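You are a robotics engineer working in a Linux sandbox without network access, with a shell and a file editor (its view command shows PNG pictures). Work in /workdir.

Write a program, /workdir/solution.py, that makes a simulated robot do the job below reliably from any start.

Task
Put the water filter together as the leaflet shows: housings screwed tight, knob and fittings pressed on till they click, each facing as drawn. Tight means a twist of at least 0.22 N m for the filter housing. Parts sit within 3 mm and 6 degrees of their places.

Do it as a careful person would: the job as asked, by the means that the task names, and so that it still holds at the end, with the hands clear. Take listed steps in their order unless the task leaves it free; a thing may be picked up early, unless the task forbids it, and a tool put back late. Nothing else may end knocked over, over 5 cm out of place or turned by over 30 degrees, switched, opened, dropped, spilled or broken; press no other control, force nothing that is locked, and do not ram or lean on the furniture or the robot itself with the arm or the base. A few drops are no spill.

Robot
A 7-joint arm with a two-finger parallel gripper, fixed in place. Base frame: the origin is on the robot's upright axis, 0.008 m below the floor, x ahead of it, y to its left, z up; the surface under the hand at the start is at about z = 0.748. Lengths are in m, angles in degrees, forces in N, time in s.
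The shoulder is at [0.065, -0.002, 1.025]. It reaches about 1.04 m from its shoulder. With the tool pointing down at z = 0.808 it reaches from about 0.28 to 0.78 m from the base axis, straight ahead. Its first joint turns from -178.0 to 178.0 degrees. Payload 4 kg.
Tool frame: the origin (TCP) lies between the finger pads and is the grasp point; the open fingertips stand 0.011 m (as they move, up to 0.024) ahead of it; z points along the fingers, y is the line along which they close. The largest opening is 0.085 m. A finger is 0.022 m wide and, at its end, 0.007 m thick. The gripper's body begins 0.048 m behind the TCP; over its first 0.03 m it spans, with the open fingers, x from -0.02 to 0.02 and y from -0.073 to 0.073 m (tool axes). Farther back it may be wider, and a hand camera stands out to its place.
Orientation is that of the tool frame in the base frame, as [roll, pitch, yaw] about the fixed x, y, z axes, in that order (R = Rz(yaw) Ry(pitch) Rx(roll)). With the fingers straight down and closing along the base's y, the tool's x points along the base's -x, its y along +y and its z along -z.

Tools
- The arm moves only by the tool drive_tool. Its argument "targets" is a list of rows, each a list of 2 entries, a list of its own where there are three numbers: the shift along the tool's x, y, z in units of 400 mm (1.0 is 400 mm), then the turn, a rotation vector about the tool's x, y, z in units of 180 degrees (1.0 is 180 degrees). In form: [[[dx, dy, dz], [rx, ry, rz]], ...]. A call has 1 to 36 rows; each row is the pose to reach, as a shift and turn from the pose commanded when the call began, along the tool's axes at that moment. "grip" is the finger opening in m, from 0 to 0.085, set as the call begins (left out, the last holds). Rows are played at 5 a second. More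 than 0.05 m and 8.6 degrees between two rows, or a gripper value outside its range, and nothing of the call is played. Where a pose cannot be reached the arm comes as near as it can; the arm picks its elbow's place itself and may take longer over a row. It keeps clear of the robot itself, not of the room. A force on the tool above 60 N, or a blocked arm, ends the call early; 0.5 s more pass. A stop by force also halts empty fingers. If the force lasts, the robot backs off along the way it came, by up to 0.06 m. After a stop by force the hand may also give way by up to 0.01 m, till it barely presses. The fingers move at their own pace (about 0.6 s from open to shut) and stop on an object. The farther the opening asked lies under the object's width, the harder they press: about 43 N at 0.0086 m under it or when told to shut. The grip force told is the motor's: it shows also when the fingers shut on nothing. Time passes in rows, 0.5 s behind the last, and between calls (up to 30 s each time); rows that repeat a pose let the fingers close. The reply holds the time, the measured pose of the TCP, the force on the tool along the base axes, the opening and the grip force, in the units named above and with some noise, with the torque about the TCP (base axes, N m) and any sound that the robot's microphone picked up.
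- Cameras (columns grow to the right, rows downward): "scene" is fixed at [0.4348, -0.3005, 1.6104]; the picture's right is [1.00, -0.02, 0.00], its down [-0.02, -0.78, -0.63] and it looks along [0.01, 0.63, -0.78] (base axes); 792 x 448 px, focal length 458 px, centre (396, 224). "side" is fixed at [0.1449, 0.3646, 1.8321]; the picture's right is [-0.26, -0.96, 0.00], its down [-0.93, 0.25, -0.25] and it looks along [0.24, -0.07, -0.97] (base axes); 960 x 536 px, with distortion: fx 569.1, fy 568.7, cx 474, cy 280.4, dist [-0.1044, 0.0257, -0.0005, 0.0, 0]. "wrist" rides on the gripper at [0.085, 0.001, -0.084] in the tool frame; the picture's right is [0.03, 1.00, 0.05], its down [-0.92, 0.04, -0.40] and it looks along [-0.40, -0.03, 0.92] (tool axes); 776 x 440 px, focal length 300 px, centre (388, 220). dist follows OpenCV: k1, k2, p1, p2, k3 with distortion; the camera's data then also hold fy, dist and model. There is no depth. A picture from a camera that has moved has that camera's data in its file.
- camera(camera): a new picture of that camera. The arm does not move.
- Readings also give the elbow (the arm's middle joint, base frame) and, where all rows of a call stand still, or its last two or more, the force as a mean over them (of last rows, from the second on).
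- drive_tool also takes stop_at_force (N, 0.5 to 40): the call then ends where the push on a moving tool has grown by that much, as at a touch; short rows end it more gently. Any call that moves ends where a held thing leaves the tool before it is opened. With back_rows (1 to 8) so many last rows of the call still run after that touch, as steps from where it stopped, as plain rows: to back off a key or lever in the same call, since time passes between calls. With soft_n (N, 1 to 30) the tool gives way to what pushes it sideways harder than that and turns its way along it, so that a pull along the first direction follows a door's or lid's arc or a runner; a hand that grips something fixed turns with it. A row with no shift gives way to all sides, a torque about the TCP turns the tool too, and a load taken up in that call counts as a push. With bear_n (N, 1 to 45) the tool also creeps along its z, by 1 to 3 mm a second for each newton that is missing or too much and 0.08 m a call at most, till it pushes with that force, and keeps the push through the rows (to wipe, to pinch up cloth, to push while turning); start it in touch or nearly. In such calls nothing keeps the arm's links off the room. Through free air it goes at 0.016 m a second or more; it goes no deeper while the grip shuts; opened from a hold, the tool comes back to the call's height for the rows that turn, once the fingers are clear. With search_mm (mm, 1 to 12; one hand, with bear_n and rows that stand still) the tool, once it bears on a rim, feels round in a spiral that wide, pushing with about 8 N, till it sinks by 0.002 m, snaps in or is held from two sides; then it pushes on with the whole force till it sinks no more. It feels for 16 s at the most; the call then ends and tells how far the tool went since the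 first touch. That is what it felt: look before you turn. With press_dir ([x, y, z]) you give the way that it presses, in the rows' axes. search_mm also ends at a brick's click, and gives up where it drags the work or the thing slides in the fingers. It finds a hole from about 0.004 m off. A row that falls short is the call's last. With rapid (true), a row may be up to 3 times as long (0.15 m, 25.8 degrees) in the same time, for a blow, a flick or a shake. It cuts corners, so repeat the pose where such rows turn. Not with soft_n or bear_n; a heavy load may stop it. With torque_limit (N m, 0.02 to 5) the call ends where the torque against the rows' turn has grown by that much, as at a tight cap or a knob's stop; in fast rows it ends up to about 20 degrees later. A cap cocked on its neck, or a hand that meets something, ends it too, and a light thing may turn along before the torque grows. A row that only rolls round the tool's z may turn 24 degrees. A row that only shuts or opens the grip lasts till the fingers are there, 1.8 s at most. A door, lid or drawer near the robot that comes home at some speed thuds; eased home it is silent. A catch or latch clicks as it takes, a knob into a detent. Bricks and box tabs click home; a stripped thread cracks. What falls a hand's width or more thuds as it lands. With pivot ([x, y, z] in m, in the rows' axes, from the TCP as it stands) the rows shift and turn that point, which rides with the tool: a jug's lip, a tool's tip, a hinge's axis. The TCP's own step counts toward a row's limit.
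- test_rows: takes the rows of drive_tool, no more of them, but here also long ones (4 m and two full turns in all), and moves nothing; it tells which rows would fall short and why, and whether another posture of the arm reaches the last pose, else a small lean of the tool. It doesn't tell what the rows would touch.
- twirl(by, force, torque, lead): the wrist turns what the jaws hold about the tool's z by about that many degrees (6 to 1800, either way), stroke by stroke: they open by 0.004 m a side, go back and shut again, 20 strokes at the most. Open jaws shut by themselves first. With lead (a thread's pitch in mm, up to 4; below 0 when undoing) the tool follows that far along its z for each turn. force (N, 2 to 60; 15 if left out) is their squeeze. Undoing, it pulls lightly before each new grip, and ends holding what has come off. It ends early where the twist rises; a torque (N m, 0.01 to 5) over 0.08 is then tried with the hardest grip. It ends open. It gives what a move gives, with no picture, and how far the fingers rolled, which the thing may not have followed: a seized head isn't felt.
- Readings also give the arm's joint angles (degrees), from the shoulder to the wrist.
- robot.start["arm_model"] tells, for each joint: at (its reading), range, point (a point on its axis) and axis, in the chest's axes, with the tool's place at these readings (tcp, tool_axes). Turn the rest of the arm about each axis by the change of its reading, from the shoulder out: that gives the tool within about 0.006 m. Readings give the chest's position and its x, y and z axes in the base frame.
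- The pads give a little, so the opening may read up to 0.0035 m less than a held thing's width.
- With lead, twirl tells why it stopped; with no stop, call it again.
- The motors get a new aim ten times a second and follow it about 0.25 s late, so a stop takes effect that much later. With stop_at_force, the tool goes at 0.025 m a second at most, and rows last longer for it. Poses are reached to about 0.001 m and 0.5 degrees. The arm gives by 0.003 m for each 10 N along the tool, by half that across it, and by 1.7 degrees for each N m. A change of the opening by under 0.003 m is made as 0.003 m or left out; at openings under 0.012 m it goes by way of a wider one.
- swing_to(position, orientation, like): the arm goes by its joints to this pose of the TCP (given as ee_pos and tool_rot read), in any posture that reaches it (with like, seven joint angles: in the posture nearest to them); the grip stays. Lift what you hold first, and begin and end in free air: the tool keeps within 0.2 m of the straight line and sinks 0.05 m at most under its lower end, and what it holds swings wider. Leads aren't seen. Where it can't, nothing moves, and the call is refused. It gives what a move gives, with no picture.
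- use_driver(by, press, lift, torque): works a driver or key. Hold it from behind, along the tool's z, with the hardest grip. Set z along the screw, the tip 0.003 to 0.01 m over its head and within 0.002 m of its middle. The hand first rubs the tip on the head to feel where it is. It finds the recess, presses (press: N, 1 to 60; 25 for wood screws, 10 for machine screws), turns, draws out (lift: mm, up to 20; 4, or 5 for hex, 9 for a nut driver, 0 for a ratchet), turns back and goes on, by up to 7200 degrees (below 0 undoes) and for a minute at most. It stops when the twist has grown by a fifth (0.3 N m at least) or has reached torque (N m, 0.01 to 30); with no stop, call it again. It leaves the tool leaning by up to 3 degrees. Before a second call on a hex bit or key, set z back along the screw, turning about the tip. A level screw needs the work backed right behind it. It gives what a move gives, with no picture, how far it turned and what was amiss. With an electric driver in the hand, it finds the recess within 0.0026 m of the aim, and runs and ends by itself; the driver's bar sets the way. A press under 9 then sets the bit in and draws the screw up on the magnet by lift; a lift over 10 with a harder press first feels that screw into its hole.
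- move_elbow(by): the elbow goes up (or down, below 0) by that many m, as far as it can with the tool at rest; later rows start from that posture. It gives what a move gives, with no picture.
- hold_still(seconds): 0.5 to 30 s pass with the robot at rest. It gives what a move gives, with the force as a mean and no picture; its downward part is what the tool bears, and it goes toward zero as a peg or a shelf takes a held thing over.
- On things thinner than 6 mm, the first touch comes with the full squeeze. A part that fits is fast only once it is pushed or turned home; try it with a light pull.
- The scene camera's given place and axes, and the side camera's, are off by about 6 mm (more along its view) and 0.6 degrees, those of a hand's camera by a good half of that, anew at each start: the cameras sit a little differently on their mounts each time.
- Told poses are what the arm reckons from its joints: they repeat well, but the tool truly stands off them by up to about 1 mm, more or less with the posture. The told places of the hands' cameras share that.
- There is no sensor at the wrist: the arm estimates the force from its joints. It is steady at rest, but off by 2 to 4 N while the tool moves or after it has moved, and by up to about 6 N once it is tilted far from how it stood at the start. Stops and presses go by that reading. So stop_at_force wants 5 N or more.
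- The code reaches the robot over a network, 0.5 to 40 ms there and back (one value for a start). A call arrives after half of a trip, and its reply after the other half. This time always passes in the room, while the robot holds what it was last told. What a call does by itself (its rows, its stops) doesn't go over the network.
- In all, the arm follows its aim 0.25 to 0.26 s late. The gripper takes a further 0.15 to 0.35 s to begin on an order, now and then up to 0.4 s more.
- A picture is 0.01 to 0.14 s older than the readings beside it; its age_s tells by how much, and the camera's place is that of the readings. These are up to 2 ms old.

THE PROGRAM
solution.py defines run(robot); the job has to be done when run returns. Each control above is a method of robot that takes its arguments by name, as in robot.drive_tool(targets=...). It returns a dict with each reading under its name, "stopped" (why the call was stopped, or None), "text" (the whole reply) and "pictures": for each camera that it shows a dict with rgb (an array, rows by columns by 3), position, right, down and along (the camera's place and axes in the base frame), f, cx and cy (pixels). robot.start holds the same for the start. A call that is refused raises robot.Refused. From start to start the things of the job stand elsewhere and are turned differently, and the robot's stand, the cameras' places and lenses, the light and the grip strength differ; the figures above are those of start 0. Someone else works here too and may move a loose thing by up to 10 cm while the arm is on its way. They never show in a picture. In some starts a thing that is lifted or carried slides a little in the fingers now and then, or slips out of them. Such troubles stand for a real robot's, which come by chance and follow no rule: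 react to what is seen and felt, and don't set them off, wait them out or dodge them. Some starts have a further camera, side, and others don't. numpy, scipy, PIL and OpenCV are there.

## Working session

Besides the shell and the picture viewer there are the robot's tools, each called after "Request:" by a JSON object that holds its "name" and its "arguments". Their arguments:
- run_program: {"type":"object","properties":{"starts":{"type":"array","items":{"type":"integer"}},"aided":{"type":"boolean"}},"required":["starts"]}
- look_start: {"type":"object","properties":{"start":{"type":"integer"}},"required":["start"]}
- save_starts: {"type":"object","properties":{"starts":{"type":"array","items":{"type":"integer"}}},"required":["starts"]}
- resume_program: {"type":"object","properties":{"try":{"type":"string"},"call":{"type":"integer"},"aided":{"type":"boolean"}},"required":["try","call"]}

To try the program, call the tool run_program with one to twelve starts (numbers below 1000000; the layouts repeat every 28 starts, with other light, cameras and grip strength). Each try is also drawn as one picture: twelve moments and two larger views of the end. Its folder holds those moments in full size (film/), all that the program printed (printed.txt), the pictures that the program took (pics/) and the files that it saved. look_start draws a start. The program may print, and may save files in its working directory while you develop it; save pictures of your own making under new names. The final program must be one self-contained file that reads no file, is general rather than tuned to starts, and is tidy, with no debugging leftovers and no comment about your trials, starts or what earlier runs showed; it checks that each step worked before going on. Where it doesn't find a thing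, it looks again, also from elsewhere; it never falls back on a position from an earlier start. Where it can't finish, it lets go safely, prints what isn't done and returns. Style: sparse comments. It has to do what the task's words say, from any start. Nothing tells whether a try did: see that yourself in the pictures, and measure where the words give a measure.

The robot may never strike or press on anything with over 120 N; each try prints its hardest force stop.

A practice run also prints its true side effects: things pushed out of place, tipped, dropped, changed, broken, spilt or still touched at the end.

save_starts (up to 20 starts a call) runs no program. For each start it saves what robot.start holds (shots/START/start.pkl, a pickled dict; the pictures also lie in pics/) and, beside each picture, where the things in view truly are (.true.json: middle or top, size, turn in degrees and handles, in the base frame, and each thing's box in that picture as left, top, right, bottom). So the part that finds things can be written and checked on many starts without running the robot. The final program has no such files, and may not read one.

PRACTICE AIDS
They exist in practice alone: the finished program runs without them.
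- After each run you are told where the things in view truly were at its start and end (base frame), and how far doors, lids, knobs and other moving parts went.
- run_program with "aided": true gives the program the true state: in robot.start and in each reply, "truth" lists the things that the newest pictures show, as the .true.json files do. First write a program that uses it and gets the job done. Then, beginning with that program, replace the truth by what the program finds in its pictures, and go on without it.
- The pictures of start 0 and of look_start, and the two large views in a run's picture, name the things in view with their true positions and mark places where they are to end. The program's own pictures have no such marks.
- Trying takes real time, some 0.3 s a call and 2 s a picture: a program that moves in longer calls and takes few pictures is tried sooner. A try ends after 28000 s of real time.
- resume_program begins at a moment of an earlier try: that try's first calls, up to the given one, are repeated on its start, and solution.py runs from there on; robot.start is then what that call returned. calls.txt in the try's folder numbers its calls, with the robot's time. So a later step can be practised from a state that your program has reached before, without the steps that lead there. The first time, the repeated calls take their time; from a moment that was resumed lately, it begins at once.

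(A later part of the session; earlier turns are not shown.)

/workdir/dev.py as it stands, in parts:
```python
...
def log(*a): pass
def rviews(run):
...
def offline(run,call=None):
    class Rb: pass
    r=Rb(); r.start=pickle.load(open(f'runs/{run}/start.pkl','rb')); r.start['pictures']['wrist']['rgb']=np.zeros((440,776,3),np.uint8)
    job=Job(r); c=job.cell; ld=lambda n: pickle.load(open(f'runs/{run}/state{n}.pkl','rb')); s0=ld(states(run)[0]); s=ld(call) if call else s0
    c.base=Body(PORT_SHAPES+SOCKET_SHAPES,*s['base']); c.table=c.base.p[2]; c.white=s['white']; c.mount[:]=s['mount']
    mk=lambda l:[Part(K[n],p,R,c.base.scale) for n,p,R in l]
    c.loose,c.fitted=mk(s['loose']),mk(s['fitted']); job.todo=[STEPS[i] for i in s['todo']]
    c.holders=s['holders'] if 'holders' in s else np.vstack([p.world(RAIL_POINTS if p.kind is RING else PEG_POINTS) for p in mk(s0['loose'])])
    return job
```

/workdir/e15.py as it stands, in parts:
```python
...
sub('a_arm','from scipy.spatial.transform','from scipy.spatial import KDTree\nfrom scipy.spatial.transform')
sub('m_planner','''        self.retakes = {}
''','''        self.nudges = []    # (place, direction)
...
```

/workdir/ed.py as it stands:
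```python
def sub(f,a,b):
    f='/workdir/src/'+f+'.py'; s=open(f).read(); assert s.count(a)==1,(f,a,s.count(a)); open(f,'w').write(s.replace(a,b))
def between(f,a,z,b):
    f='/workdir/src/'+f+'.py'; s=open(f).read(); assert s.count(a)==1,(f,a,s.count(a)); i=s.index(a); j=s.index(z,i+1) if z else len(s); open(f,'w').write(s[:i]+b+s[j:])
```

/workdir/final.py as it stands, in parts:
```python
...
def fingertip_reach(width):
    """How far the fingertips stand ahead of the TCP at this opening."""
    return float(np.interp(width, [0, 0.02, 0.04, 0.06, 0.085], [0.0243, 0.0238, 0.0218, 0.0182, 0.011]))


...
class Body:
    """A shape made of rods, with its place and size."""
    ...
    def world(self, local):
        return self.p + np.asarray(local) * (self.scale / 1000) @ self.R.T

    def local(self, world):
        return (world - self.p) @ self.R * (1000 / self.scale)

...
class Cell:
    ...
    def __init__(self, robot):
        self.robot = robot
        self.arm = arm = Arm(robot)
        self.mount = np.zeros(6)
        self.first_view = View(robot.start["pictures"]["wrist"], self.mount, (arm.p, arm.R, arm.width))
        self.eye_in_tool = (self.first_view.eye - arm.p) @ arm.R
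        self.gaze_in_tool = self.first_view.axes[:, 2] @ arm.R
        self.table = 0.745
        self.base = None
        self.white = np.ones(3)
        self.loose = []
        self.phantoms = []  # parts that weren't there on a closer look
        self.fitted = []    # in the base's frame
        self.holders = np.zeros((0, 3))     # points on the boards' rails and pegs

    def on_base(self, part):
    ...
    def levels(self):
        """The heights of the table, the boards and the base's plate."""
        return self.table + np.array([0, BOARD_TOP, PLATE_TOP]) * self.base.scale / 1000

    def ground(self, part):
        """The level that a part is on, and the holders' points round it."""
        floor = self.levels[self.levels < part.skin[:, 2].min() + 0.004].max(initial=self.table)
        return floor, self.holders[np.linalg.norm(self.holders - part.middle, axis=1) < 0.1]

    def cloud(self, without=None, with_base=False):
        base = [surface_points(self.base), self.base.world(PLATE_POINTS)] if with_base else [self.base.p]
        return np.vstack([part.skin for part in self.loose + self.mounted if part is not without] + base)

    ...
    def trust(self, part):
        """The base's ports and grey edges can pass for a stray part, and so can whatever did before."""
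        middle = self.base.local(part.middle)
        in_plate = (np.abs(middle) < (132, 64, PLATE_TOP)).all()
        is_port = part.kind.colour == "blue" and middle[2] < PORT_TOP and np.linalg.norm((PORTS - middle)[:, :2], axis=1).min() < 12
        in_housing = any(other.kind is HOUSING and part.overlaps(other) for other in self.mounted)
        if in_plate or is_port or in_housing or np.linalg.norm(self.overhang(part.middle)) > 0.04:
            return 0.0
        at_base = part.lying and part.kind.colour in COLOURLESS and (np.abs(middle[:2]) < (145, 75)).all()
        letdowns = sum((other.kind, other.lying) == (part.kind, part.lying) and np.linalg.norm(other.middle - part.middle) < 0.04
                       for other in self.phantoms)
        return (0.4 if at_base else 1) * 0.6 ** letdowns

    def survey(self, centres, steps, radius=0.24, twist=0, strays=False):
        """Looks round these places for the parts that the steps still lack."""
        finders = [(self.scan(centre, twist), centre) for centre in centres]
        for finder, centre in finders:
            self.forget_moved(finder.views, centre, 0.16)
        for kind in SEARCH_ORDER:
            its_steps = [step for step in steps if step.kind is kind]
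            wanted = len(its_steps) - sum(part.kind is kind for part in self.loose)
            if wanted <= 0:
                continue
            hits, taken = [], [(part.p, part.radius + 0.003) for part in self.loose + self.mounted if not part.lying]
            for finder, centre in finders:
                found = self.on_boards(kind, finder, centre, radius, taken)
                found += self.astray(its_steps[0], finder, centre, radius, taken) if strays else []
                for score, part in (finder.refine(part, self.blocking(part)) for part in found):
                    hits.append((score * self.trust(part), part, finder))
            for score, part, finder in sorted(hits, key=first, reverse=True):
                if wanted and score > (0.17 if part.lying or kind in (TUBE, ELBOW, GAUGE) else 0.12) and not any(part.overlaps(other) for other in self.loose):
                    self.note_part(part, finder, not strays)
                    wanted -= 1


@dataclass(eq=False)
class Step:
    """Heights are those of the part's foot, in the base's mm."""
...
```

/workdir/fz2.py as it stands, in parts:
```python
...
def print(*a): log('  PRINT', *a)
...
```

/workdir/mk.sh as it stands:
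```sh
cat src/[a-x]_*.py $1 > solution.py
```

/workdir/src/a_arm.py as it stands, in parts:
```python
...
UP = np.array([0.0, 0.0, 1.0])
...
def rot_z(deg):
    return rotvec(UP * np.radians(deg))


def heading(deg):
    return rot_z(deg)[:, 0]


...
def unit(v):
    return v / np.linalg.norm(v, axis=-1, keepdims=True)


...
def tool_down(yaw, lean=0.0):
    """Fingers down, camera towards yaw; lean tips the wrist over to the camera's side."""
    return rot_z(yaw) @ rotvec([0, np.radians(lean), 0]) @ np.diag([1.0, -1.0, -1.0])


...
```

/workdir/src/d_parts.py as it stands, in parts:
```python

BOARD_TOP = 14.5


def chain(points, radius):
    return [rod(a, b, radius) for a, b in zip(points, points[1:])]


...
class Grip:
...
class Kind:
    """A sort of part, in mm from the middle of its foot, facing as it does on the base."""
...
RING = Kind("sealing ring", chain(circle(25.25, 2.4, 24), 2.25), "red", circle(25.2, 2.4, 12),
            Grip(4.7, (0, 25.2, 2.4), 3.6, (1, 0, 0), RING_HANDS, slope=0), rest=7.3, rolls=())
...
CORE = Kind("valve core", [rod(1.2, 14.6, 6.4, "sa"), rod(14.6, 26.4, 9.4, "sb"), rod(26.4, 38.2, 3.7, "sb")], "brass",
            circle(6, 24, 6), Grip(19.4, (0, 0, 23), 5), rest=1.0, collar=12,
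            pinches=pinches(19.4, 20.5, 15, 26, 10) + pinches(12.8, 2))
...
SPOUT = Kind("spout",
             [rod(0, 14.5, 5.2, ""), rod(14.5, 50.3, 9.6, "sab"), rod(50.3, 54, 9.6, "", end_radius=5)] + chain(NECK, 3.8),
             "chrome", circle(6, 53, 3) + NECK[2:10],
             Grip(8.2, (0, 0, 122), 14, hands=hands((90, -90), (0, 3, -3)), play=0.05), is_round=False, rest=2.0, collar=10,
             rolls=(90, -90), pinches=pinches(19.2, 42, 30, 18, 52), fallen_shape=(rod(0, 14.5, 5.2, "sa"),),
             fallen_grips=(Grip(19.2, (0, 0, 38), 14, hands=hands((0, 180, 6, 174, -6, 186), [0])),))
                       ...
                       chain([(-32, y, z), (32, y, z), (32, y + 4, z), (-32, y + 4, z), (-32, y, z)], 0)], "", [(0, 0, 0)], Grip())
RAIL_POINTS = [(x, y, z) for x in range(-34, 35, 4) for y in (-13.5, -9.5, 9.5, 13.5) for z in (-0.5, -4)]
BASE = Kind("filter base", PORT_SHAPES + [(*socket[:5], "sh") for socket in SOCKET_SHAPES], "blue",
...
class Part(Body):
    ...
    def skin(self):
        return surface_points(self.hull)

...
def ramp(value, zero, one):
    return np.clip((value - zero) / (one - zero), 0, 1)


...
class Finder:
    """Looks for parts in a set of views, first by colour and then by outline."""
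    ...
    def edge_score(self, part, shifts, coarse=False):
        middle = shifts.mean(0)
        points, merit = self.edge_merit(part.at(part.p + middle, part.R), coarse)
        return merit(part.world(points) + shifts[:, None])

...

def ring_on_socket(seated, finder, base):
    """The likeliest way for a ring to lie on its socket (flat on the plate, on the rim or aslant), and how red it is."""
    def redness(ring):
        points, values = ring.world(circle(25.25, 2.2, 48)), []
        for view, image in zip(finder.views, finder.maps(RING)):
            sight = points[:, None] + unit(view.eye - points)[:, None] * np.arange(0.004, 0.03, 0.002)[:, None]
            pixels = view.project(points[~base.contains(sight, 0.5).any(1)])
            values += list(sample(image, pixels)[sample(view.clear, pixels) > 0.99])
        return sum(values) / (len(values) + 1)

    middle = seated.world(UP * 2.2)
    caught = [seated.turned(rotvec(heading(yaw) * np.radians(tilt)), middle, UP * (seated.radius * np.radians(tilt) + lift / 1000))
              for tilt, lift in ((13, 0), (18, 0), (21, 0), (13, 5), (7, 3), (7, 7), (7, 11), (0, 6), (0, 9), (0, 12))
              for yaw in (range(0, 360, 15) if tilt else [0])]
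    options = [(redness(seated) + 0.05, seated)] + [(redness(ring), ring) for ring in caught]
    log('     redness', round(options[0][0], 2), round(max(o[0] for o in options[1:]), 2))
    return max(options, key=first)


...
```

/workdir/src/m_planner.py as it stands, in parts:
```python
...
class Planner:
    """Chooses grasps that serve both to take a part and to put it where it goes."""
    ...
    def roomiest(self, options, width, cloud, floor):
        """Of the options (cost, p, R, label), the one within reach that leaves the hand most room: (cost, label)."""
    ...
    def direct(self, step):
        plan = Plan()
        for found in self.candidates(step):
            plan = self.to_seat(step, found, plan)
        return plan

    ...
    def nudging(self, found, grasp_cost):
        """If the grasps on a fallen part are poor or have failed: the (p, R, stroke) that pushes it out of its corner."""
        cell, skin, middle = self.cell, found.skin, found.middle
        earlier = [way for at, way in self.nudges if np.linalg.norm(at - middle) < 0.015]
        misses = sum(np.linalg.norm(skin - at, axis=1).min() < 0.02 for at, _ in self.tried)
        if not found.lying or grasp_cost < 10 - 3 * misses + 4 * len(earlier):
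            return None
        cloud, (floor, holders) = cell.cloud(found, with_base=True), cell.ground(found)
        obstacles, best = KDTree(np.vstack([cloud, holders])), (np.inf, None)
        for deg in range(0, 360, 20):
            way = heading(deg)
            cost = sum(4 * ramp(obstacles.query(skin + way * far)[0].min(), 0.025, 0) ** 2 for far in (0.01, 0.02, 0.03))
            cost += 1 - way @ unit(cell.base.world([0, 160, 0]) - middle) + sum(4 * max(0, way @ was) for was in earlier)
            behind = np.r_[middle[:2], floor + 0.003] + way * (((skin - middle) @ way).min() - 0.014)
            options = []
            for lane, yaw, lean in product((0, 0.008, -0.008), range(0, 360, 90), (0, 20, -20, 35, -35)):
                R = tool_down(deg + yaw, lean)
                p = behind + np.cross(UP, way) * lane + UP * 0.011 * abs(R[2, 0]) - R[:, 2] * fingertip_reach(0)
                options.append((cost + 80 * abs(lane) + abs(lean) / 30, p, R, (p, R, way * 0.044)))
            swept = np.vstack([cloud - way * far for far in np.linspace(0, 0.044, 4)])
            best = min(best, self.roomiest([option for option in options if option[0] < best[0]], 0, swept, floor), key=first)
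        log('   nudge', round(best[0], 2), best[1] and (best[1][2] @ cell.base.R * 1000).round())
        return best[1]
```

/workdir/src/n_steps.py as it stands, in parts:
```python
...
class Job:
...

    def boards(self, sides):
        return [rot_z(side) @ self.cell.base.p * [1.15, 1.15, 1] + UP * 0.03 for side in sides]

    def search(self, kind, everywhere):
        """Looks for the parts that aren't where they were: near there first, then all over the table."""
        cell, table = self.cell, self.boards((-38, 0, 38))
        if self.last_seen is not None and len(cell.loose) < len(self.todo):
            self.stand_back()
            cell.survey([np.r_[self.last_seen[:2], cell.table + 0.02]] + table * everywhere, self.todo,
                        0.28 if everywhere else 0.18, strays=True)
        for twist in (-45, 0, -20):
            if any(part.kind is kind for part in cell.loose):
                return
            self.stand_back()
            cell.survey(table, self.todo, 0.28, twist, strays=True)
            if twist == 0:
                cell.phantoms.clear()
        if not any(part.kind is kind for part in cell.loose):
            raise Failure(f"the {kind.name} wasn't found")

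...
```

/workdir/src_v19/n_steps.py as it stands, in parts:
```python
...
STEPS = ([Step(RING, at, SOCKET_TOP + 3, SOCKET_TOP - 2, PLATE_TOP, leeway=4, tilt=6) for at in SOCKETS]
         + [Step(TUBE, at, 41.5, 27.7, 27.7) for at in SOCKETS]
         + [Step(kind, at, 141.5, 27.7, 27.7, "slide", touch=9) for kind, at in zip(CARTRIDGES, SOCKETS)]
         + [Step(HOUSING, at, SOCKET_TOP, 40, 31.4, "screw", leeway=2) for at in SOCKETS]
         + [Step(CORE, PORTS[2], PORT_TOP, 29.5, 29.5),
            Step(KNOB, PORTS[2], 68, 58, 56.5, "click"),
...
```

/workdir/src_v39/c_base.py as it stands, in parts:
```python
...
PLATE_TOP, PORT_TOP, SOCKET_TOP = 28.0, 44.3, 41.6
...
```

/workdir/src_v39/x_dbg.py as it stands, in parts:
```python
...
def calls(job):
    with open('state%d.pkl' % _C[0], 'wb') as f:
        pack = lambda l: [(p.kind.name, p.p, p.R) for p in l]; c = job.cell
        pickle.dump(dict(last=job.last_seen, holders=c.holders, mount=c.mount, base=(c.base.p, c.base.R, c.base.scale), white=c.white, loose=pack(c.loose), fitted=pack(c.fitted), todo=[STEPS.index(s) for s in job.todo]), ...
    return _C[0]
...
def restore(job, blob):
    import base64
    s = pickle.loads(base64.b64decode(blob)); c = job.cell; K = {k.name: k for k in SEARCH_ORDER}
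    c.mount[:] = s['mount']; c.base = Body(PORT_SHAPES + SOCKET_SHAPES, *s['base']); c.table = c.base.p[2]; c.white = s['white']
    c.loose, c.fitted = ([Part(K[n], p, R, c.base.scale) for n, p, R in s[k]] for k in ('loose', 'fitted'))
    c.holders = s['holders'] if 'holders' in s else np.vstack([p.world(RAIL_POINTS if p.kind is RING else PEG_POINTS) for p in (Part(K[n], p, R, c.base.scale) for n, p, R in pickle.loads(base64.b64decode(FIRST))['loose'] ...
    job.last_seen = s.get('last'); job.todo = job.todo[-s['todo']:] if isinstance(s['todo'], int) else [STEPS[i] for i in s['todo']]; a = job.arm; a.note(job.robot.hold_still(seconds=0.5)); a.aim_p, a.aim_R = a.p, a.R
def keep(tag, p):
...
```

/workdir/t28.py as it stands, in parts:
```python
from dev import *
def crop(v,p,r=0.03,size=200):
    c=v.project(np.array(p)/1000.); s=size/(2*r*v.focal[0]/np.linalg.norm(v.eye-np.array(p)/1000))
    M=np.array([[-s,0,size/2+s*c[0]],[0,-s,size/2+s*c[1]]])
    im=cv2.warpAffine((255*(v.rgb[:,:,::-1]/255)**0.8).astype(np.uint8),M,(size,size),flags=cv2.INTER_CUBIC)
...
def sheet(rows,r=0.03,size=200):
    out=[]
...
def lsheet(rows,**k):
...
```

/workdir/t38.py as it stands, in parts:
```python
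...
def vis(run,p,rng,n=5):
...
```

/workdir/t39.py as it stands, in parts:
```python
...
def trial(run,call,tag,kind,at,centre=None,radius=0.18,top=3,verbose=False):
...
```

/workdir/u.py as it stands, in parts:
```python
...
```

```bash
cd /workdir && cat > t43.py <<'E'
from t39 import *
import dev; dev.log=print
for a in (('046_start1025',594,113,CORE,(251,84,21)),('046_start1027',2714,758,CORE,(262,-47,23))):
    c,f,h=trial(*a,radius=0.06,top=1); P=Planner(c); t=time.time(); part=h[0][1]
    print('axis',(part.R[:,2]@c.base.R).round(1),[(q.kind.name[-5:],c.base.local(q.p)[:2].round()) for q in c.loose])
    for k in range(2):
        r=P.nudging(part,99); 
        if r: print(c.base.local(r[0]).round(),(r[1][:,2]@c.base.R).round(1),round(time.time()-t)); P.nudges.append((part.middle,unit(r[2])))
E
python t43.py; cat fz2.py > fz3.py; cat >> fz3.py <<'E'
SEED = 3; PROB = {'': 0.1, 'ring': 0.3, 'tube': 0.35, 'sing': 0.2, 'core': 1, 'knob': 1, 'lbow': 1, 'auge': 1, 'pout': 1}
_nud = Planner.nudging; _nk = set()
def nudging(self, found, cost):
    if found.lying and found.kind not in _nk and int(self.cell.base.p[0] * 1000) % 2: _nk.add(found.kind); cost = 99
    return _nud(self, found, cost)
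Planner.nudging = nudging
E
sh mk.sh fz3.py
```

```text
1025 113  core 0.25(242,67,24) 8s
axis [-0.5 -0.9  0.2] [('knob', array([321., 126.])), ('spout', array([387.,  76.])), ('elbow', array([252., 156.])), ('gauge', array([227.,  74.]))]
   nudge 15.83 [32. 30.  0.]
[233.  30.  43.] [-0.4  0.4 -0.8] 3
   nudge 19.83 [32. 30.  0.]
[233.  30.  43.] [-0.4  0.4 -0.8] 7
1027 758  core 0.22(258,-61,22) 5s
axis [-0.2 -1.   0. ] [('knob', array([336.,  47.])), ('spout', array([404., -16.])), ('elbow', array([256.,  38.])), ('gauge', array([246., -76.]))]
   nudge 12.67 [-38.  21.   0.]
[288. -60.  44.] [-0.2 -0.3 -0.9] 2
   nudge 12.98 [ 38. -21.   0.]
[245. -36.  44.] [-0.2 -0.3 -0.9] 5
```

Request:
{"name": "run_program", "arguments": {"starts": [1034,1035,1036,1037], "aided": true}}

```text
start 1034: the program ran to its end; ended at 3313 s after 1561 calls; force stops 0; side effects: none; picture: runs/049_start1034/film.png
truly, at the start (base frame, m): filter base middle [0.42, 0.396, 0.754], turned -55.0 degrees; sealing ring middle [0.291, 0.772, 0.757], turned -152.0 degrees; core tube middle [0.182, 0.709, 0.805], turned -4.0 degrees; white sediment cartridge middle [0.193, 0.595, 0.8], turned 91.0 degrees; sealing ring middle [0.337, 0.705, 0.757], turned -144.0 degrees; core tube middle [0.233, 0.62, 0.805], turned 56.0 degrees; black carbon cartridge middle [0.206, 0.507, 0.8], turned -60.0 degrees; sealing ring middle [0.395, 0.632, 0.757], turned -176.0 degrees; core tube middle [0.288, 0.585, 0.805], turned 100.0 degrees; orange ceramic cartridge middle [0.129, 0.661, 0.8], turned 107.0 degrees; valve core middle [0.686, 0.132, 0.769], turned 36.0 degrees; filter housing middle [0.533, 0.145, 0.807], turned 126.0 degrees; filter housing middle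 [0.605, 0.063, 0.807], turned -159.0 degrees; filter housing middle [0.653, -0.017, 0.807], turned -84.0 degrees; hose elbow middle [0.708, 0.248, 0.772], turned -54.0 degrees; pressure gauge middle [0.643, 0.177, 0.781], turned 59.0 degrees
truly, at the end (base frame, m): filter base middle [0.42, 0.397, 0.754], turned -55.0 degrees; sealing ring middle [0.493, 0.345, 0.763], turned -60.0 degrees; core tube middle [0.444, 0.413, 0.819], turned 162.0 degrees; white sediment cartridge middle [0.395, 0.483, 0.813], turned -114.0 degrees; sealing ring middle [0.395, 0.482, 0.763], turned -96.0 degrees; core tube middle [0.395, 0.482, 0.819], turned -141.0 degrees; black carbon cartridge middle [0.445, 0.413, 0.813], turned 101.0 degrees; sealing ring middle [0.444, 0.413, 0.763], turned -147.0 degrees; core tube middle [0.493, 0.345, 0.819], turned 79.0 degrees; orange ceramic cartridge middle [0.493, 0.344, 0.813], turned -162.0 degrees; valve core middle [0.41, 0.338, 0.782], turned 120.0 degrees; filter housing middle [0.395, 0.482, 0.825], turned -19.0 degrees; filter housing middle [0.444, 0.413, 0.825], turned 95.0 degrees; filter housing middle [0.492, 0.344, 0.825], turned 101.0 degrees; hose elbow middle [0.313, 0.476, 0.785], turned -56.0 degrees; pressure gauge middle [0.361, 0.407, 0.796], turned -56.0 degrees

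start 1035: the program ran to its end; ended at 2479 s after 1187 calls; force stops 0; side effects: none; picture: runs/049_start1035/film.png
truly, at the start (base frame, m): filter base middle [0.284, 0.46, 0.753], turned -29.0 degrees; sealing ring middle [0.045, 0.804, 0.756], turned -118.0 degrees; core tube middle [-0.036, 0.698, 0.804], turned -87.0 degrees; white sediment cartridge middle [0.041, 0.572, 0.798], turned -44.0 degrees; sealing ring middle [0.121, 0.766, 0.756], turned 47.0 degrees; core tube middle [0.078, 0.668, 0.804], turned -51.0 degrees; black carbon cartridge middle [0.111, 0.546, 0.798], turned 127.0 degrees; sealing ring middle [0.193, 0.731, 0.756], turned -119.0 degrees; core tube middle [0.123, 0.626, 0.804], turned -11.0 degrees; orange ceramic cartridge middle [-0.028, 0.616, 0.798], turned -121.0 degrees; valve core middle [0.585, 0.342, 0.768], turned 46.0 degrees; filter housing middle [0.428, 0.313, 0.805], turned -40.0 degrees; filter housing middle [0.508, 0.25, 0.805], turned -59.0 degrees; filter housing middle [0.545, 0.188, 0.805], turned 62.0 degrees; hose elbow middle [0.587, 0.46, 0.771], turned -44.0 degrees; pressure gauge middle [0.526, 0.399, 0.782], turned -44.0 degrees
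truly, at the end (base frame, m): filter base middle [0.284, 0.461, 0.753], turned -29.0 degrees; sealing ring middle [0.225, 0.527, 0.761], turned -82.0 degrees; core tube middle [0.371, 0.444, 0.817], turned 42.0 degrees; white sediment cartridge middle [0.226, 0.528, 0.812], turned 46.0 degrees; sealing ring middle [0.299, 0.486, 0.761], turned -163.0 degrees; core tube middle [0.298, 0.486, 0.817], turned 114.0 degrees; black carbon cartridge middle [0.299, 0.485, 0.812], turned -62.0 degrees; sealing ring middle [0.371, 0.445, 0.761], turned 102.0 degrees; core tube middle [0.225, 0.528, 0.817], turned 111.0 degrees; orange ceramic cartridge middle [0.372, 0.445, 0.812], turned 109.0 degrees; valve core middle [0.3, 0.404, 0.781], turned -146.0 degrees; filter housing middle [0.225, 0.527, 0.824], turned -145.0 degrees; filter housing middle [0.298, 0.486, 0.824], turned -144.0 degrees; filter housing middle [0.371, 0.445, 0.824], turned 126.0 degrees; hose elbow middle [0.154, 0.486, 0.784], turned -31.0 degrees; pressure gauge middle [0.227, 0.445, 0.795], turned -30.0 degrees

start 1036: the program ran to its end; ended at 3193 s after 1494 calls; force stops 0; side effects: wf housing2 on the floor; wf cartridge2 was dropped, not set down; wf housing2 was dropped, not set down; wf spout was dropped, not set down; picture: runs/049_start1036/film.png
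truly, at the start (base frame, m): filter base middle [0.444, 0.335, 0.771], turned -87.0 degrees; sealing ring middle [0.316, 0.759, 0.773], turned 57.0 degrees; core tube middle [0.231, 0.712, 0.82], turned 179.0 degrees; white sediment cartridge middle [0.129, 0.658, 0.815], turned 14.0 degrees; sealing ring middle [0.36, 0.685, 0.773], turned 15.0 degrees; core tube middle [0.257, 0.65, 0.82], turned 122.0 degrees; black carbon cartridge middle [0.182, 0.572, 0.815], turned -173.0 degrees; sealing ring middle [0.401, 0.614, 0.773], turned -158.0 degrees; core tube middle [0.303, 0.577, 0.82], turned 86.0 degrees; orange ceramic cartridge middle [0.216, 0.494, 0.815], turned -152.0 degrees; valve core middle [0.668, 0.12, 0.785], turned 35.0 degrees; filter housing middle [0.507, 0.107, 0.822], turned -25.0 degrees; filter housing middle [0.582, 0.071, 0.822], turned 66.0 degrees; filter housing middle [0.631, -0.019, 0.822], turned -23.0 degrees; hose elbow middle [0.692, 0.232, 0.788], turned -55.0 degrees; pressure gauge middle [0.61, 0.195, 0.797], turned -36.0 degrees
truly, at the end (base frame, m): filter base middle [0.445, 0.335, 0.771], turned -87.0 degrees; sealing ring middle [0.476, 0.255, 0.779], turned -120.0 degrees; core tube middle [0.473, 0.336, 0.833], turned -108.0 degrees; white sediment cartridge middle [0.47, 0.418, 0.828], turned 127.0 degrees; sealing ring middle [0.473, 0.337, 0.779], turned 140.0 degrees; core tube middle [0.469, 0.418, 0.833], turned -104.0 degrees; black carbon cartridge middle [0.472, 0.336, 0.828], turned -51.0 degrees; sealing ring middle [0.469, 0.418, 0.779], turned -19.0 degrees; core tube middle [0.476, 0.255, 0.833], turned -50.0 degrees; orange ceramic cartridge middle [0.477, 0.254, 0.828], turned -20.0 degrees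; valve core middle [0.406, 0.292, 0.798], turned 130.0 degrees; filter housing middle [0.469, 0.418, 0.839], turned 159.0 degrees; filter housing middle [0.473, 0.336, 0.839], turned -119.0 degrees; filter housing middle [0.323, -0.363, 0.036], turned -23.0 degrees; hose elbow middle [0.398, 0.456, 0.801], turned -87.0 degrees; pressure gauge middle [0.402, 0.374, 0.812], turned -86.0 degrees
FAILURE the filter housing wasn't found

start 1037: the program ran to its end; ended at 6154 s after 2535 calls; force stops 0; side effects: none; picture: runs/049_start1037/film.png
truly, at the start (base frame, m): filter base middle [0.426, 0.369, 0.768], turned -65.0 degrees; sealing ring middle [0.312, 0.759, 0.77], turned -146.0 degrees; core tube middle [0.203, 0.686, 0.819], turned -102.0 degrees; white sediment cartridge middle [0.187, 0.55, 0.813], turned 148.0 degrees; sealing ring middle [0.361, 0.687, 0.77], turned -133.0 degrees; core tube middle [0.239, 0.619, 0.819], turned 176.0 degrees; black carbon cartridge middle [0.231, 0.494, 0.813], turned 46.0 degrees; sealing ring middle [0.403, 0.615, 0.77], turned -163.0 degrees; core tube middle [0.298, 0.569, 0.819], turned -37.0 degrees; orange ceramic cartridge middle [0.136, 0.625, 0.813], turned 130.0 degrees; valve core middle [0.666, 0.141, 0.782], turned 30.0 degrees; filter housing middle [0.528, 0.177, 0.82], turned 151.0 degrees; filter housing middle [0.554, 0.066, 0.82], turned 31.0 degrees; filter housing middle [0.617, 0.016, 0.82], turned -75.0 degrees; hose elbow middle [0.624, 0.213, 0.785], turned -155.0 degrees; pressure gauge middle [0.712, 0.269, 0.794], turned -125.0 degrees
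truly, at the end (base frame, m): filter base middle [0.427, 0.37, 0.768], turned -65.0 degrees; sealing ring middle [0.453, 0.382, 0.776], turned -133.0 degrees; core tube middle [0.453, 0.382, 0.833], turned -79.0 degrees; white sediment cartridge middle [0.417, 0.459, 0.827], turned -126.0 degrees; sealing ring middle [0.416, 0.459, 0.776], turned -91.0 degrees; core tube middle [0.489, 0.306, 0.833], turned -102.0 degrees; black carbon cartridge middle [0.453, 0.383, 0.827], turned -168.0 degrees; sealing ring middle [0.489, 0.305, 0.776], turned -19.0 degrees; core tube middle [0.417, 0.459, 0.833], turned 119.0 degrees; orange ceramic cartridge middle [0.49, 0.305, 0.827], turned -89.0 degrees; valve core middle [0.406, 0.314, 0.796], turned 19.0 degrees; filter housing middle [0.417, 0.459, 0.839], turned -69.0 degrees; filter housing middle [0.453, 0.382, 0.839], turned 165.0 degrees; filter housing middle [0.489, 0.306, 0.839], turned 57.0 degrees; hose elbow middle [0.545, 0.268, 0.764], turned -108.0 degrees; pressure gauge middle [0.37, 0.39, 0.81], turned -65.0 degrees
FAILURE the spout couldn't be put on
FAILURE the hose elbow wasn't found
```

```bash
cd /workdir && python rp.py 049 | grep -v '^   \[\]' | sed -E 's/(-?[0-9]+)\.[0-9]{5,}/\1/g; s/ aside/A/g; s/!grip missed/!miss/g; s/!isn.t where was/!was/g' | cut -c5-520; grep -h nudge runs/049*/log.txt | cut -c1-70 | head -24; python loc.py 049_start1037 'spout|elbow' 14 | cut -c1-170
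```

```text
49_start1034 tube@175 [4.21 t90 92,90,0A] gone:black c,white c [4.33 t90 0,48,0] v [4.42 t80 0,56,0] !miss 249 [5.56 t80 0,56,0] !miss 311 [4.27 t99 90,90,0A] [2.31 t97 0,48,0] !way to was blocked 357 [2.47 t97 0,56,0]; cart@465 !was 469 d3; core@707 v gone:pressur [6.94 t86 92,-90,0A] [4.34 t90 0,40,0]; knob@798 v d5 top; spou@882 v [3.26 t93 -177,78,0A] [1.11 t89 180,48,0] d6; elbo@1006 v [2.46 t89 -83,48,0] [4.8 t0 -90,24,0]; gaug@1125 [4.94 t93 -103,90,0A] [4.77 t107 -74,90,0A] !miss 1182 [5.29 t102 -101,90
49_start1035 cart@242 d3; core@475 v [7.45 t87 88,-90,0A] [4.73 t92 0,40,0]; knob@560 v d5; spou@624 v [0.32 t91 0,48,0] [0.32 t92 0,48,0] d3; gaug@722 v [5.05 t91 -102,90,0A] [1.94 t93 -90,48,0] !miss 790 [5.04 t92 -101,90,0A] [4.79 t91 -80,90,0A] [2.88 t91 -90,48,0] !was 922 [5.3 t92 -75,90,0A] [2.67 t89 -90,48,0] [4.45 t0 -90,32,-12]; elbo@1057 v [4.85 t90 103,90,0A] [2.43 t89 83,48,0] d4
49_start1036 ring@38 v [0.43 t12 0,0,-10]; tube@227 [2.68 t90 0,56,0] d5; cart@266 !was 270; hous@522 v !filter housing wasn't found 649!; core@649 v [8.28 t83 90,-90,0A] [11.93 t89 89,-90,0A] [9.82 t89 90,-90,0A] [5.83 t88 0,48,0] !was 812 [9.01 t89 89,-90,0A] [6.26 t90 90,-90,0A] [4.15 t89 0,40,0]; knob@954 v d6 top; gaug@1037 v [3.43 t84 180,32,0] [4.36 t0 -90,24,12]; spou@1115 v [3.69 t105 -159,90,0A] [3.69 t105 -159,90,0A] [0.98 t94 180,48,0]; elbo@1306 v [4.49 t91 -83,90,0A] [4.43 t91 -85,90,0A] [2.43 t90
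49_start1037 ring@84 v [0.51 t11 0,0,-10]; tube@225 [6.19 t89 0,40,0] [6.91 t89 0,48,0] v [5.76 t89 90,90,0A] !was 342 !was 356 [1.09 t90 0,48,0]; cart@390 d3; cart@439 v d3; core@696 v [7.39 t85 90,-90,0A] [4.21 t92 0,40,0] !was 763 [5.4 t87 0,40,0] !was 813 [6.35 t89 90,90,0A] [6.79 t91 89,90,0A] [7.35 t87 90,-90,0A] [4.19 t90 0,40,0]; spou@1188 v [1.71 t91 6,56,0] !miss 1228 [2.76 t89 6,56,0] !miss 1255 [3.48 t89 9,90,0A] !miss 1326 [6.09 t92 0,56,0] [1.04 t92 0,56,0] [1.12 t93 0,56,0] !miss 1391 [2.13 t93 0
   nudge 2.21 [ 19. -40.   0.]
   nudge from -0.7 e -0.1 0.1 -0.7 F -0.2 -1.3 0.5 w 0.0 35.9
   nudge stopped e 0.0 0.0 0.0 F 0.7 0.3 0.6 w 0.0 36.7 stopped in row
   nudge 4.73 [-40.  18.   0.]
   nudge from -0.3 e 0.1 0.4 -0.3 F 0.9 0.1 0.5 w 0.0 35.8
   nudge 0.46 [-44.   4.   0.]
   nudge from -0.2 e 0.6 -0.1 -0.2 F -0.8 -0.8 1.4 w 0.0 34.8
   nudge 0.0 [-40.  19.   0.]
   nudge from 12.2 e -0.2 0.1 -0.2 F -1.4 2.4 -0.4 w 0.0 36.0
   nudge 0.85 [-29. -33.   0.]
   nudge from 14.8 e -0.7 0.1 0.0 F 0.4 -0.1 2.2 w 0.0 34.9
   nudge 0.83 [-38. -22.   0.]
   nudge from -0.3 e -0.5 0.1 -0.3 F 1.1 -0.5 3.1 w 0.0 34.9
   nudge 7.07 [-43.  10.   0.]
   nudge from -0.1 e -0.5 -0.2 -0.1 F -0.6 -0.5 3.0 w 0.0 36.6
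   nudge 3.46 [39. 20.  0.]
   nudge from -0.5 e 0.2 0.4 -0.5 F -1.1 -0.4 2.9 w 0.0 36.9
   nudge 2.11 [17. 41.  0.]
   nudge from 12.4 e -0.1 -1.2 0.0 F -0.2 0.6 1.6 w 0.0 36.4
   nudge 0.03 [-30. -32.   0.]
   nudge from 12.1 e -0.1 -0.1 -0.1 F -0.4 1.0 2.0 w 0.0 36.7
   nudge 5.58 [ 42. -12.   0.]
   nudge from 0.3 e -0.3 0.3 0.3 F -0.2 1.0 0.8 w 0.0 32.1
   nudge 0.01 [-40. -18.   0.]
spout 2559.2 call 1188 plan0.6/0 L294=.82 L295=.88 w8.7 !dropped1203 
 spo[.28,.28,.28]299 (425,175,10 t91) plan1.71/56 L300=.58 L301=.44 touch14.9 touch14.6 touch15.3 !it1228 
 spo[.35,.35,.35]305 (427,176,9 t89) plan2.76/56 L306=.57 L307=.43 touch14.8 touch14.6 touch15.1 !it1255 
 spo[.35,.35,.35]323 (426,176,9 t89) plan3.48/90A L328=.43 L329=.41 touch15.0 touch14.8 touch15.2 !it1326 
 spo[.36,.36,.34]333 (428,176,11 t92) plan6.09/56 N0.21[-36.25. L334=.45 Nfrom0.3e 
 spo[.41,.41,.33]338 (429,217,11 t92) plan1.04/56 N0.24[-36.25. L339=.47 Nfrom-0.0e Nstoppede0.0 
 spo[.38,.38,.34]343 (417,226,12 t93) plan1.12/56 L344=.51 L345=.45 touch15.1 touch14.8 touch14.9 !it1391 
 spo[.37,.37,.37]361 (417,226,12 t93) plan2.13/56 L362=.5 L363=.42 touch15.1 touch14.8 touch15.1 !it1449 
 spo[.37,.37,.33]367 (417,226,12 t93) plan5.26/56 N0.32[-36.25. L368=.51 Nfrom-0.3e Nstoppede0.0 
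 spo[.37,.37,.37]372 (417,228,12 t93) plan5.12/56 L373=.33 L374=.63 touch13.7 touch14.1 touch13.5 !it1494 
 spo[.37,.37,.35]378 (417,228,11 t92) plan2.98/-90A L383=.45 L384=.77 touch13.4 touch12.8 touch13.1 !it1531 
 spo[.37,.37,.37]400 (417,229,8 t88) plan3.22/78A N1.69[31.31. L405=.5 Nfrom12.9e 
 spo[.37,.37,.36]409 (417,228,12 t92) plan3.11/90A L414=.4 L415=.3 touch14.3 touch14.5 touch14.7 !it1630 
 spo[.37,.37,.36]419 (415,228,11 t93) plan3.33/90A N1.89[-4. L424=.75 Nfrom-0.3e 
 spo[.38,.38,.38]428 (415,228,12 t93) plan3.35/90A L433=.47 L434=.41 touch14.1 touch14.2 touch14.1 !it1698 
```

```bash
cd /workdir && python loc.py 049_start1037 'elbow' 5 | cut -c1-170; cat > t44.py <<'E'
from t38 import *
run='049_start1037'; c=offline(run).cell; e=c.base.local(np.array([0.545,0.268,0.764])); print(e)
n=len(rviews(run)[0])
lsheet([(run,(420,190,10),(297,299,301,338,345)),vis(run,e,range(n-70,n,3))],r=0.1,size=240)
E
python t44.py
```

```text
hose elbow 4519.7 call 1916 plan3.0/24 L499=.14 !was1920 
 hos[.12,.11,.11]503 
 hos[.18,.18,.18]515 (-165,284,16 t0) plan2.01/32 L516=.6 L517=.49 touch5.7 !it1974 
 hos[.2,.2,.16]521 (-165,332,27 t79) plan1.37/40 L522=.45 L523=.45 w0.0 !it1996 
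 hos[.18,.18,.16]539 (-170,294,34 t85) plan6.54/126A L544=.53 L545=.31 touch15.2 w0.0 !it2065 
 hos[.17,.17,.16]549 (-183,366,26 t77) plan1.38/40 L550=.54 L551=.59 touch30.2 !it2088 
[137.33102062  63.28038089  18.66972432]
```

View /workdir/v/z.png

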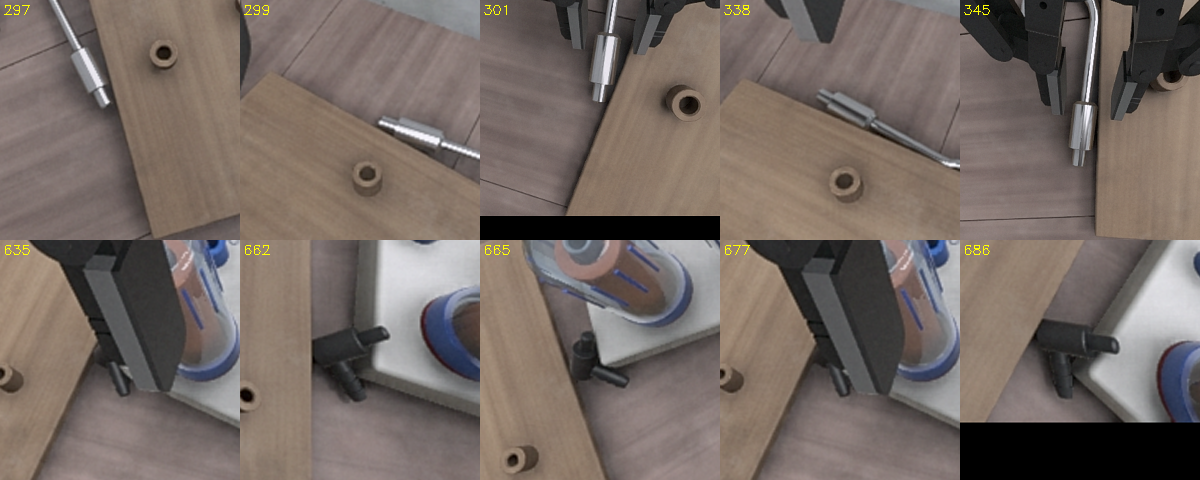

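```bash
cd /workdir && cat > e16.py <<'E'
from ed import *
sub('d_parts','''RAIL_POINTS =''','''EDGE = Kind("board's edge", chain([(0, -100, 0), (0, 100, 0)], 0), "", [(0, y, 0) for y in (-100, 0, 100)], Grip())
RAIL_POINTS =''')
sub('d_parts','''def ring_on_socket(''','''def find_board(feet, finder):
    """The corners of the board that parts stand on at these points."""
    middle = feet.mean(0)

    def edge(deg):
        offsets = ((feet - middle) @ heading(deg)).max() + np.arange(0.02, 0.13, 0.001)
        scores = finder.edge_score(Part(EDGE, middle, rot_z(deg), 1.0), offsets[:, None] * heading(deg))
        return scores.max(), offsets[scores.argmax()]

    sides = np.reshape([edge(deg) for deg in range(360)], (4, 90, 2))
    deg = sides[..., 0].sum(0).argmax()
    x1, y1, x0, y0 = sides[:, deg, 1] * [1, 1, -1, -1]
    log('  board', sides[:, deg, 0].round(2), round(x1 - x0, 3), round(y1 - y0, 3))
    return middle + np.array([(x0, y0, 0), (x1, y0, 0), (x1, y1, 0), (x0, y1, 0)]) @ rot_z(deg).T


def ring_on_socket(''')
E
python e16.py; cat > t45.py <<'E'
from dev import *
import dev; dev.log=lambda *a: print(*(a[1]*100).astype(int),'|',*a[2:],end='   ')
for d in sorted(glob.glob('runs/04[39]*')):
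    run=d[5:]; c=offline(run).cell; V=rviews(run)[0]; t=time.time(); print(run[-4:],round(c.base.scale,2),end=': ')
    for side,k in ((-30,7),(30,11)):
        centre=rot_z(side)@c.base.p*[1.15,1.15,1]
        feet=np.array([np.r_[p.p[:2],c.levels[1]] for p in c.loose if np.linalg.norm(p.p-centre)<0.26])
        find_board(feet,Finder(V[k:k+4],c.white,c.base.scale))
    print(round(time.time()-t))
E
python t45.py
```

```text
1010 1.02: 30 21 14 40 | 0.33 0.31   26 12 25 35 | 0.331 0.255   2
1012 1.07: 50 36 19 36 | 0.346 0.267   46 37 45 44 | 0.346 0.267   2
1013 1.05: 57 40 22 44 | 0.342 0.263   45 38 51 7 | 0.341 0.324   2
1017 1.07: 51 42 21 40 | 0.346 0.267   47 28 56 56 | 0.346 0.268   2
1018 1.03: 56 47 31 60 | 0.335 0.257   56 36 34 53 | 0.335 0.258   2
1019 1.04: 41 51 28 46 | 0.336 0.26   45 28 47 45 | 0.337 0.259   2
1020 1.02: 60 42 22 61 | 0.331 0.256   63 44 56 42 | 0.331 0.255   2
1021 1.07: 52 40 24 45 | 0.348 0.268   44 38 41 40 | 0.347 0.267   2
1034 1.03: 64 56 45 46 | 0.334 0.258   62 37 60 60 | 0.335 0.258   2
1035 1.02: 64 56 26 56 | 0.333 0.256   56 48 47 47 | 0.333 0.256   2
1036 1.0: 64 60 4 13 | 0.387 0.393   66 54 53 66 | 0.324 0.25   2
1037 1.03: 35 31 15 31 | 0.335 0.26   36 27 33 38 | 0.336 0.258   2
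```

```bash
cd /workdir && cat > e17.py <<'E'
from ed import *
between('d_parts','def find_board(','def ring_on_socket(','''def find_board(near, finder):
    """The board whose top has its middle near that point."""
    offsets = np.arange(-0.07, 0.07, 0.001)[:, None]

    def opposite_edges(deg, half):
        edges = (Part(EDGE, near + heading(deg) * side * half * finder.scale / 1000, rot_z(deg), 1.0) for side in (-1, 1))
        scores = sum(finder.edge_score(edge, offsets * heading(deg)) for edge in edges)
        return np.r_[scores.max(), offsets[scores.argmax()] * heading(deg)]

    fits = np.array([opposite_edges(deg, BOARD_HALF[0]) + opposite_edges(deg + 90, BOARD_HALF[1]) for deg in range(180)])
    deg = fits[:, 0].argmax()
    log('  board', round(fits[deg, 0], 2), deg, (fits[deg, 1:3] * 1000).round())
    return Body([], near + fits[deg, 1:], rot_z(deg), finder.scale)


''')
sub('d_parts','BOARD_TOP = 14.5\n','BOARD_TOP = 14.5\nBOARD_HALF = np.array([162, 125])\n')
sub('d_parts','''RAIL_POINTS =''','''RIM_POINTS = [(*(BOARD_HALF - inset) * at, -0.5) for inset in (0, 4, 8, 12) for t in np.linspace(-1, 1, 60)
              for at in ((t, -1), (t, 1), (-1, t), (1, t))]
RAIL_POINTS =''')
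sub('m_job','''        self.holders = np.zeros((0, 3))     # points on the boards' rails and pegs
''','''        self.boards = []
        self.holders = np.zeros((0, 3))     # points on the boards' rails and pegs
''')
between('m_job','''        """The level that a part is on''','    def cloud','''        """The level that a part is on, and the points of the holders and rims round it."""
        floor = self.levels[self.levels < part.skin[:, 2].min() + 0.004].max(initial=self.table)
        points = np.vstack([self.holders] + [board.world(RIM_POINTS) for board in self.boards if floor == self.table])
        return floor, points[np.linalg.norm(points - part.middle, axis=1) < 0.12]

    def support(self, point, margin):
        """The highest level within so many mm of a point."""
        tops = [(board, BOARD_HALF, 1) for board in self.boards] + [(self.base, PLATE_HALF, 2)]
        return self.levels[max(level * (np.abs(top.local(point)[:2]) < half + margin).all() for top, half, level in tops)]

''')
sub('m_job','''        in_plate = (np.abs(middle) < (132, 64, PLATE_TOP)).all()
''','''        in_plate = (np.abs(middle) < (*PLATE_HALF, PLATE_TOP)).all()
''')
sub('m_job','''(np.abs(middle[:2]) < (145, 75)).all()
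''','''(np.abs(middle[:2]) < PLATE_HALF + 12).all()
        lowest = part.skin[part.skin[:, 2].argmin()]
        rests = self.support(lowest, -30) - 0.006 < lowest[2] < self.support(lowest, 30) + 0.009 + 0.015 * (part.kind is RING)
''')
sub('m_job','''        return (0.4 if at_base else 1) * 0.6 ** letdowns''','''        return (0.4 if at_base else 1) * (1 if rests else 0.6) * 0.6 ** letdowns''')
sub('m_job','''                    wanted -= 1
''','''                    wanted -= 1
        for finder, centre in finders if not self.boards else []:
            feet = [part.p for part in self.loose if np.linalg.norm(part.p - centre) < 0.26] or [centre]
            self.boards.append(find_board(np.r_[np.mean(feet, 0)[:2], self.levels[1]], finder))
''')
sub('d_parts','BOARD_TOP = 14.5\n','PLATE_HALF = np.array([132, 64])\nBOARD_TOP = 14.5\n')
between('m_planner','''        cloud, (floor, holders) = cell.cloud(found''','''        log('   nudge''','''        floor, holders = cell.ground(found)
        cloud = np.vstack([cell.cloud(found, with_base=True), holders])
        obstacles, best = KDTree(cloud), (np.inf, None)
        crown = skin[skin[:, 2] > skin[:, 2].max() - 0.003].mean(0)
        for deg in range(0, 360, 20):
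            way, across, options = heading(deg), heading(deg + 90), []
            cost = sum(4 * ramp(obstacles.query(skin + way * far)[0].min(), 0.025, 0) ** 2 for far in (0.01, 0.02, 0.03))
            cost += 1 - way @ unit(cell.base.world([0, 160, 0]) - middle) + sum(4 * max(0, way @ was) for was in earlier)
            for lane, z, yaw, lean in product((0, 0.008, -0.008), (floor + 0.003, crown[2] - 0.002), range(0, 360, 90), (0, 25, -25)):
                met = skin[np.abs((skin - crown) @ across - lane) < 0.012] - crown
                behind = np.r_[crown[:2], z] + across * lane + way * ((met @ way).min(initial=0) - 0.014)
                R = tool_down(deg + yaw, lean)
                p = behind + UP * 0.011 * abs(R[2, 0]) - R[:, 2] * fingertip_reach(0)
                options.append((cost + 80 * (abs(lane) + z - floor) + abs(lean) / 30, p, R, (p, R, way * 0.04)))
            swept = np.vstack([cloud - way * far for far in np.linspace(0, 0.04, 4)])
            best = min(best, self.roomiest([option for option in options if option[0] < best[0]], 0, swept, floor), key=first)
''')
import re
s=open('src/n_steps.py').read().replace('self.boards(','self.lookouts(').replace('def boards(','def lookouts('); open('src/n_steps.py','w').write(s)
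sub('x_dbg','dict(last=job.last_seen,','dict(boards=[(b.p, b.R) for b in c.boards], last=job.last_seen,')
sub('x_dbg',"    job.last_seen = s.get('last');","    c.boards = [Body([], p, R, c.base.scale) for p, R in s.get('boards', [])]; job.last_seen = s.get('last');")
E
python e17.py; grep -n "PLATE_POINTS\b.*=\|^PLATE" src/c_base.py; sed -i 's/^    return job$/    c.boards=[Body([],p,R,c.base.scale) for p,R in s.get("boards",[])]\n    return job/' dev.py; cat > t45.py <<'E'
from t39 import *
import dev; dev.log=lambda *a: print(*a[1:],end='   ')
def boards(run):
    c=offline(run).cell; V=rviews(run)[0]; out=[]
    for side,k in ((-30,7),(30,11)):
        centre=rot_z(side)@c.base.p*[1.15,1.15,1]
        out.append(find_board(np.mean([np.r_[p.p[:2],c.levels[1]] for p in c.loose if np.linalg.norm(p.p-centre)<0.26],0),Finder(V[k:k+4],c.white,c.base.scale)))
    return out
for r in ('043_start1010','043_start1013','049_start1036'): boards(r); print()
for a in (('046_start1025',594,113,CORE,(251,84,21)),('046_start1027',2714,758,CORE,(262,-47,23)),('049_start1037',1203,343,SPOUT,(440,170,10))):
    c,f,h=trial(*a,radius=0.1,top=1); c.boards=boards(a[0]); P=Planner(c); t=time.time(); part=h[0][1]; c.loose.append(part)
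    r=P.nudging(part,99); print(c.trust(part),r and (c.base.local(r[0]+r[1][:,2]*fingertip_reach(0)).round(),(r[1][:,2]@c.base.R).round(1)),round(time.time()-t),P.direct([s for s in STEPS if s.kind is a[3]][0]).cost,(part.R[:,2]@c.base.R).round(1))
E
python t45.py
```

```text
4:PLATE_TOP, PORT_TOP, SOCKET_TOP = 28.0, 44.3, 41.6
10:PLATE_POINTS = [(x, y, PLATE_TOP - 1) for x in range(-135, 136, 10) for y in (-67, -45, -22, 0, 22, 45, 67)]
0.97 52 [13.  5.]   0.88 51 [ 5. 17.]   
1.54 43 [14.  3.]   1.61 59 [-3. 11.]   
2.09 35 [16. 32.]   2.28 30 [-5. 10.]   
1025 113  core 0.15(242,67,24) 7s
1.07 40 [18. -2.]   1.04 58 [15. 13.]   13.06 [ -5. -40.   0.]   1.0 (array([255.,  99.,  36.]), array([-0.4,  0.1, -0.9])) 3 inf [-0.5 -0.9  0.2]
1027 758  core 0.13(258,-61,22) 5s
1.16 62 [17.  4.]   1.36 51 [9. 5.]   13.18 [ 26. -30.   0.]   1.0 (array([247., -33.,  34.]), array([-0.3, -0.3, -0.9])) 3 inf [-0.2 -1.   0. ]
1037 343 spout 0.38(440,148,7) 28s
1.02 30 [12. -7.]   1.24 32 [16. 11.]   11.55 [-23.  33.   0.]   1.0 (array([489.,  84.,   3.]), array([ 0.,  0., -1.])) 1 inf [ 0.  -1.  -0.1]
```

```bash
cd /workdir && cat > e18.py <<'E'
from ed import *
between('m_job','''        lowest = part.skin[part''','''        letdowns''','''        lowest = part.skin[part.skin[:, 2].argmin()]
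        low, high = self.support(lowest, -30), self.support(lowest, 30)
        rests = not self.boards or high == self.levels[2] or low - 0.007 < lowest[2] < high + 0.011
''')
sub('m_planner','''            for lane, z, yaw''','''            cost += 10 * (cell.support(crown + way * 0.035, 0) > floor)
            for lane, z, yaw''')
E
python e18.py; sed -i "s/^for r in.*//; s/^for a in ((.*/for a in (('049_start1037',1203,299,SPOUT,(440,150,10)),):/" t45.py; python t45.py; sed -i 's/^SEED = 3.*/SEED = 4; PROB = {"": 0.15, "ring": 0.3, "tube": 0.35, "sing": 0.25, "core": 1, "knob": 1, "lbow": 1, "auge": 1, "pout": 1}/; /^_nud/,$d' fz3.py; sh mk.sh fz3.py; python loc.py 049_start1037 'valve' 12 | cut -c1-150;  python loc.py 049_start1035 'gauge' 12 | cut -c1-150
```

```text
1037 299 spout 0.28(466,104,10) 26s
1.02 30 [12. -7.]   1.24 32 [16. 11.]   9.18 [40.  3.  0.]   1.0 (array([414., 134.,  17.]), array([ 0.,  0., -1.])) 1 inf [ 0.3 -0.9 -0. ]
valve core 1409.5 call 696 plan1.1/8 L153=.86 L154=.63 w19.9 !dropped710 
 val[.34,.34,.32]158 (311,101,36 t85) plan7.39/-90A L163=.72 L164=.85 w19.6 set-2.5 
 val[.4,.4,.21]168 (73,184,10 t92) plan4.21/40 L169=.0 !was763 
 val[.25,.25,.23]185 (73,184,8 t87) plan5.4/40 L186=.0 !was813 
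 val[.14,.14,.07]190 
 val[.16,.16,.13]202 
 val[.15,.15,.13]214 
 val[.42,.42,.21]226 (72,185,9 t89) plan6.35/90A N0.01[-40.-18. L231=.76 Nfrom-0.1e 
 val[.36,.36,.36]235 (36,166,10 t91) plan6.79/90A N0.09[-40.-18. L240=.77 Nfrom-0.0e 
 val[.36,.36,.29]244 (-4,150,8 t87) plan7.35/-90A L249=.68 L250=.76 w19.6 set-1.1 
 val[.39,.39,.37]266 (96,152,9 t90) plan4.19/40 L267=.56 L268=.66 w19.9.
pressure gauge 1393.2 call 722 plan1.59/8 L144=.86 L145=.9 w39.6 !dropped737 
 pre[.38,.3,.28]149 (429,-38,27 t91) plan5.05/90A N0.83[-38.-22. L154=.65 Nfrom-0.3e 
 pre[.48,.48,.48]158 (414,-34,22 t93) plan1.94/48 L159=.57 L160=.78 touch25.4 !it790 
 pre[.48,.48,.48]176 (413,-35,28 t92) plan5.04/90A L181=.67 L182=.66 w15.8 set2.0 
 pre[.46,.44,.36]186 (-91,170,12 t91) plan4.79/90A L191=.73 L192=.79 w15.8 set1.7 
 pre[.44,.44,.35]196 (52,189,12 t91) plan2.88/48 L197=.61 L198=.0 !was922 
 pre[.44,.41,.35]202 (31,133,14 t92) plan5.3/90A L207=.56 L208=.58 w7.6 set0.7 
 pre[.47,.47,.44]224 (-95,176,10 t89) plan2.67/48 L225=.63 L226=.8 w41.0. plan4.45/32 L230=.88 L231=.9 w40.7.
```

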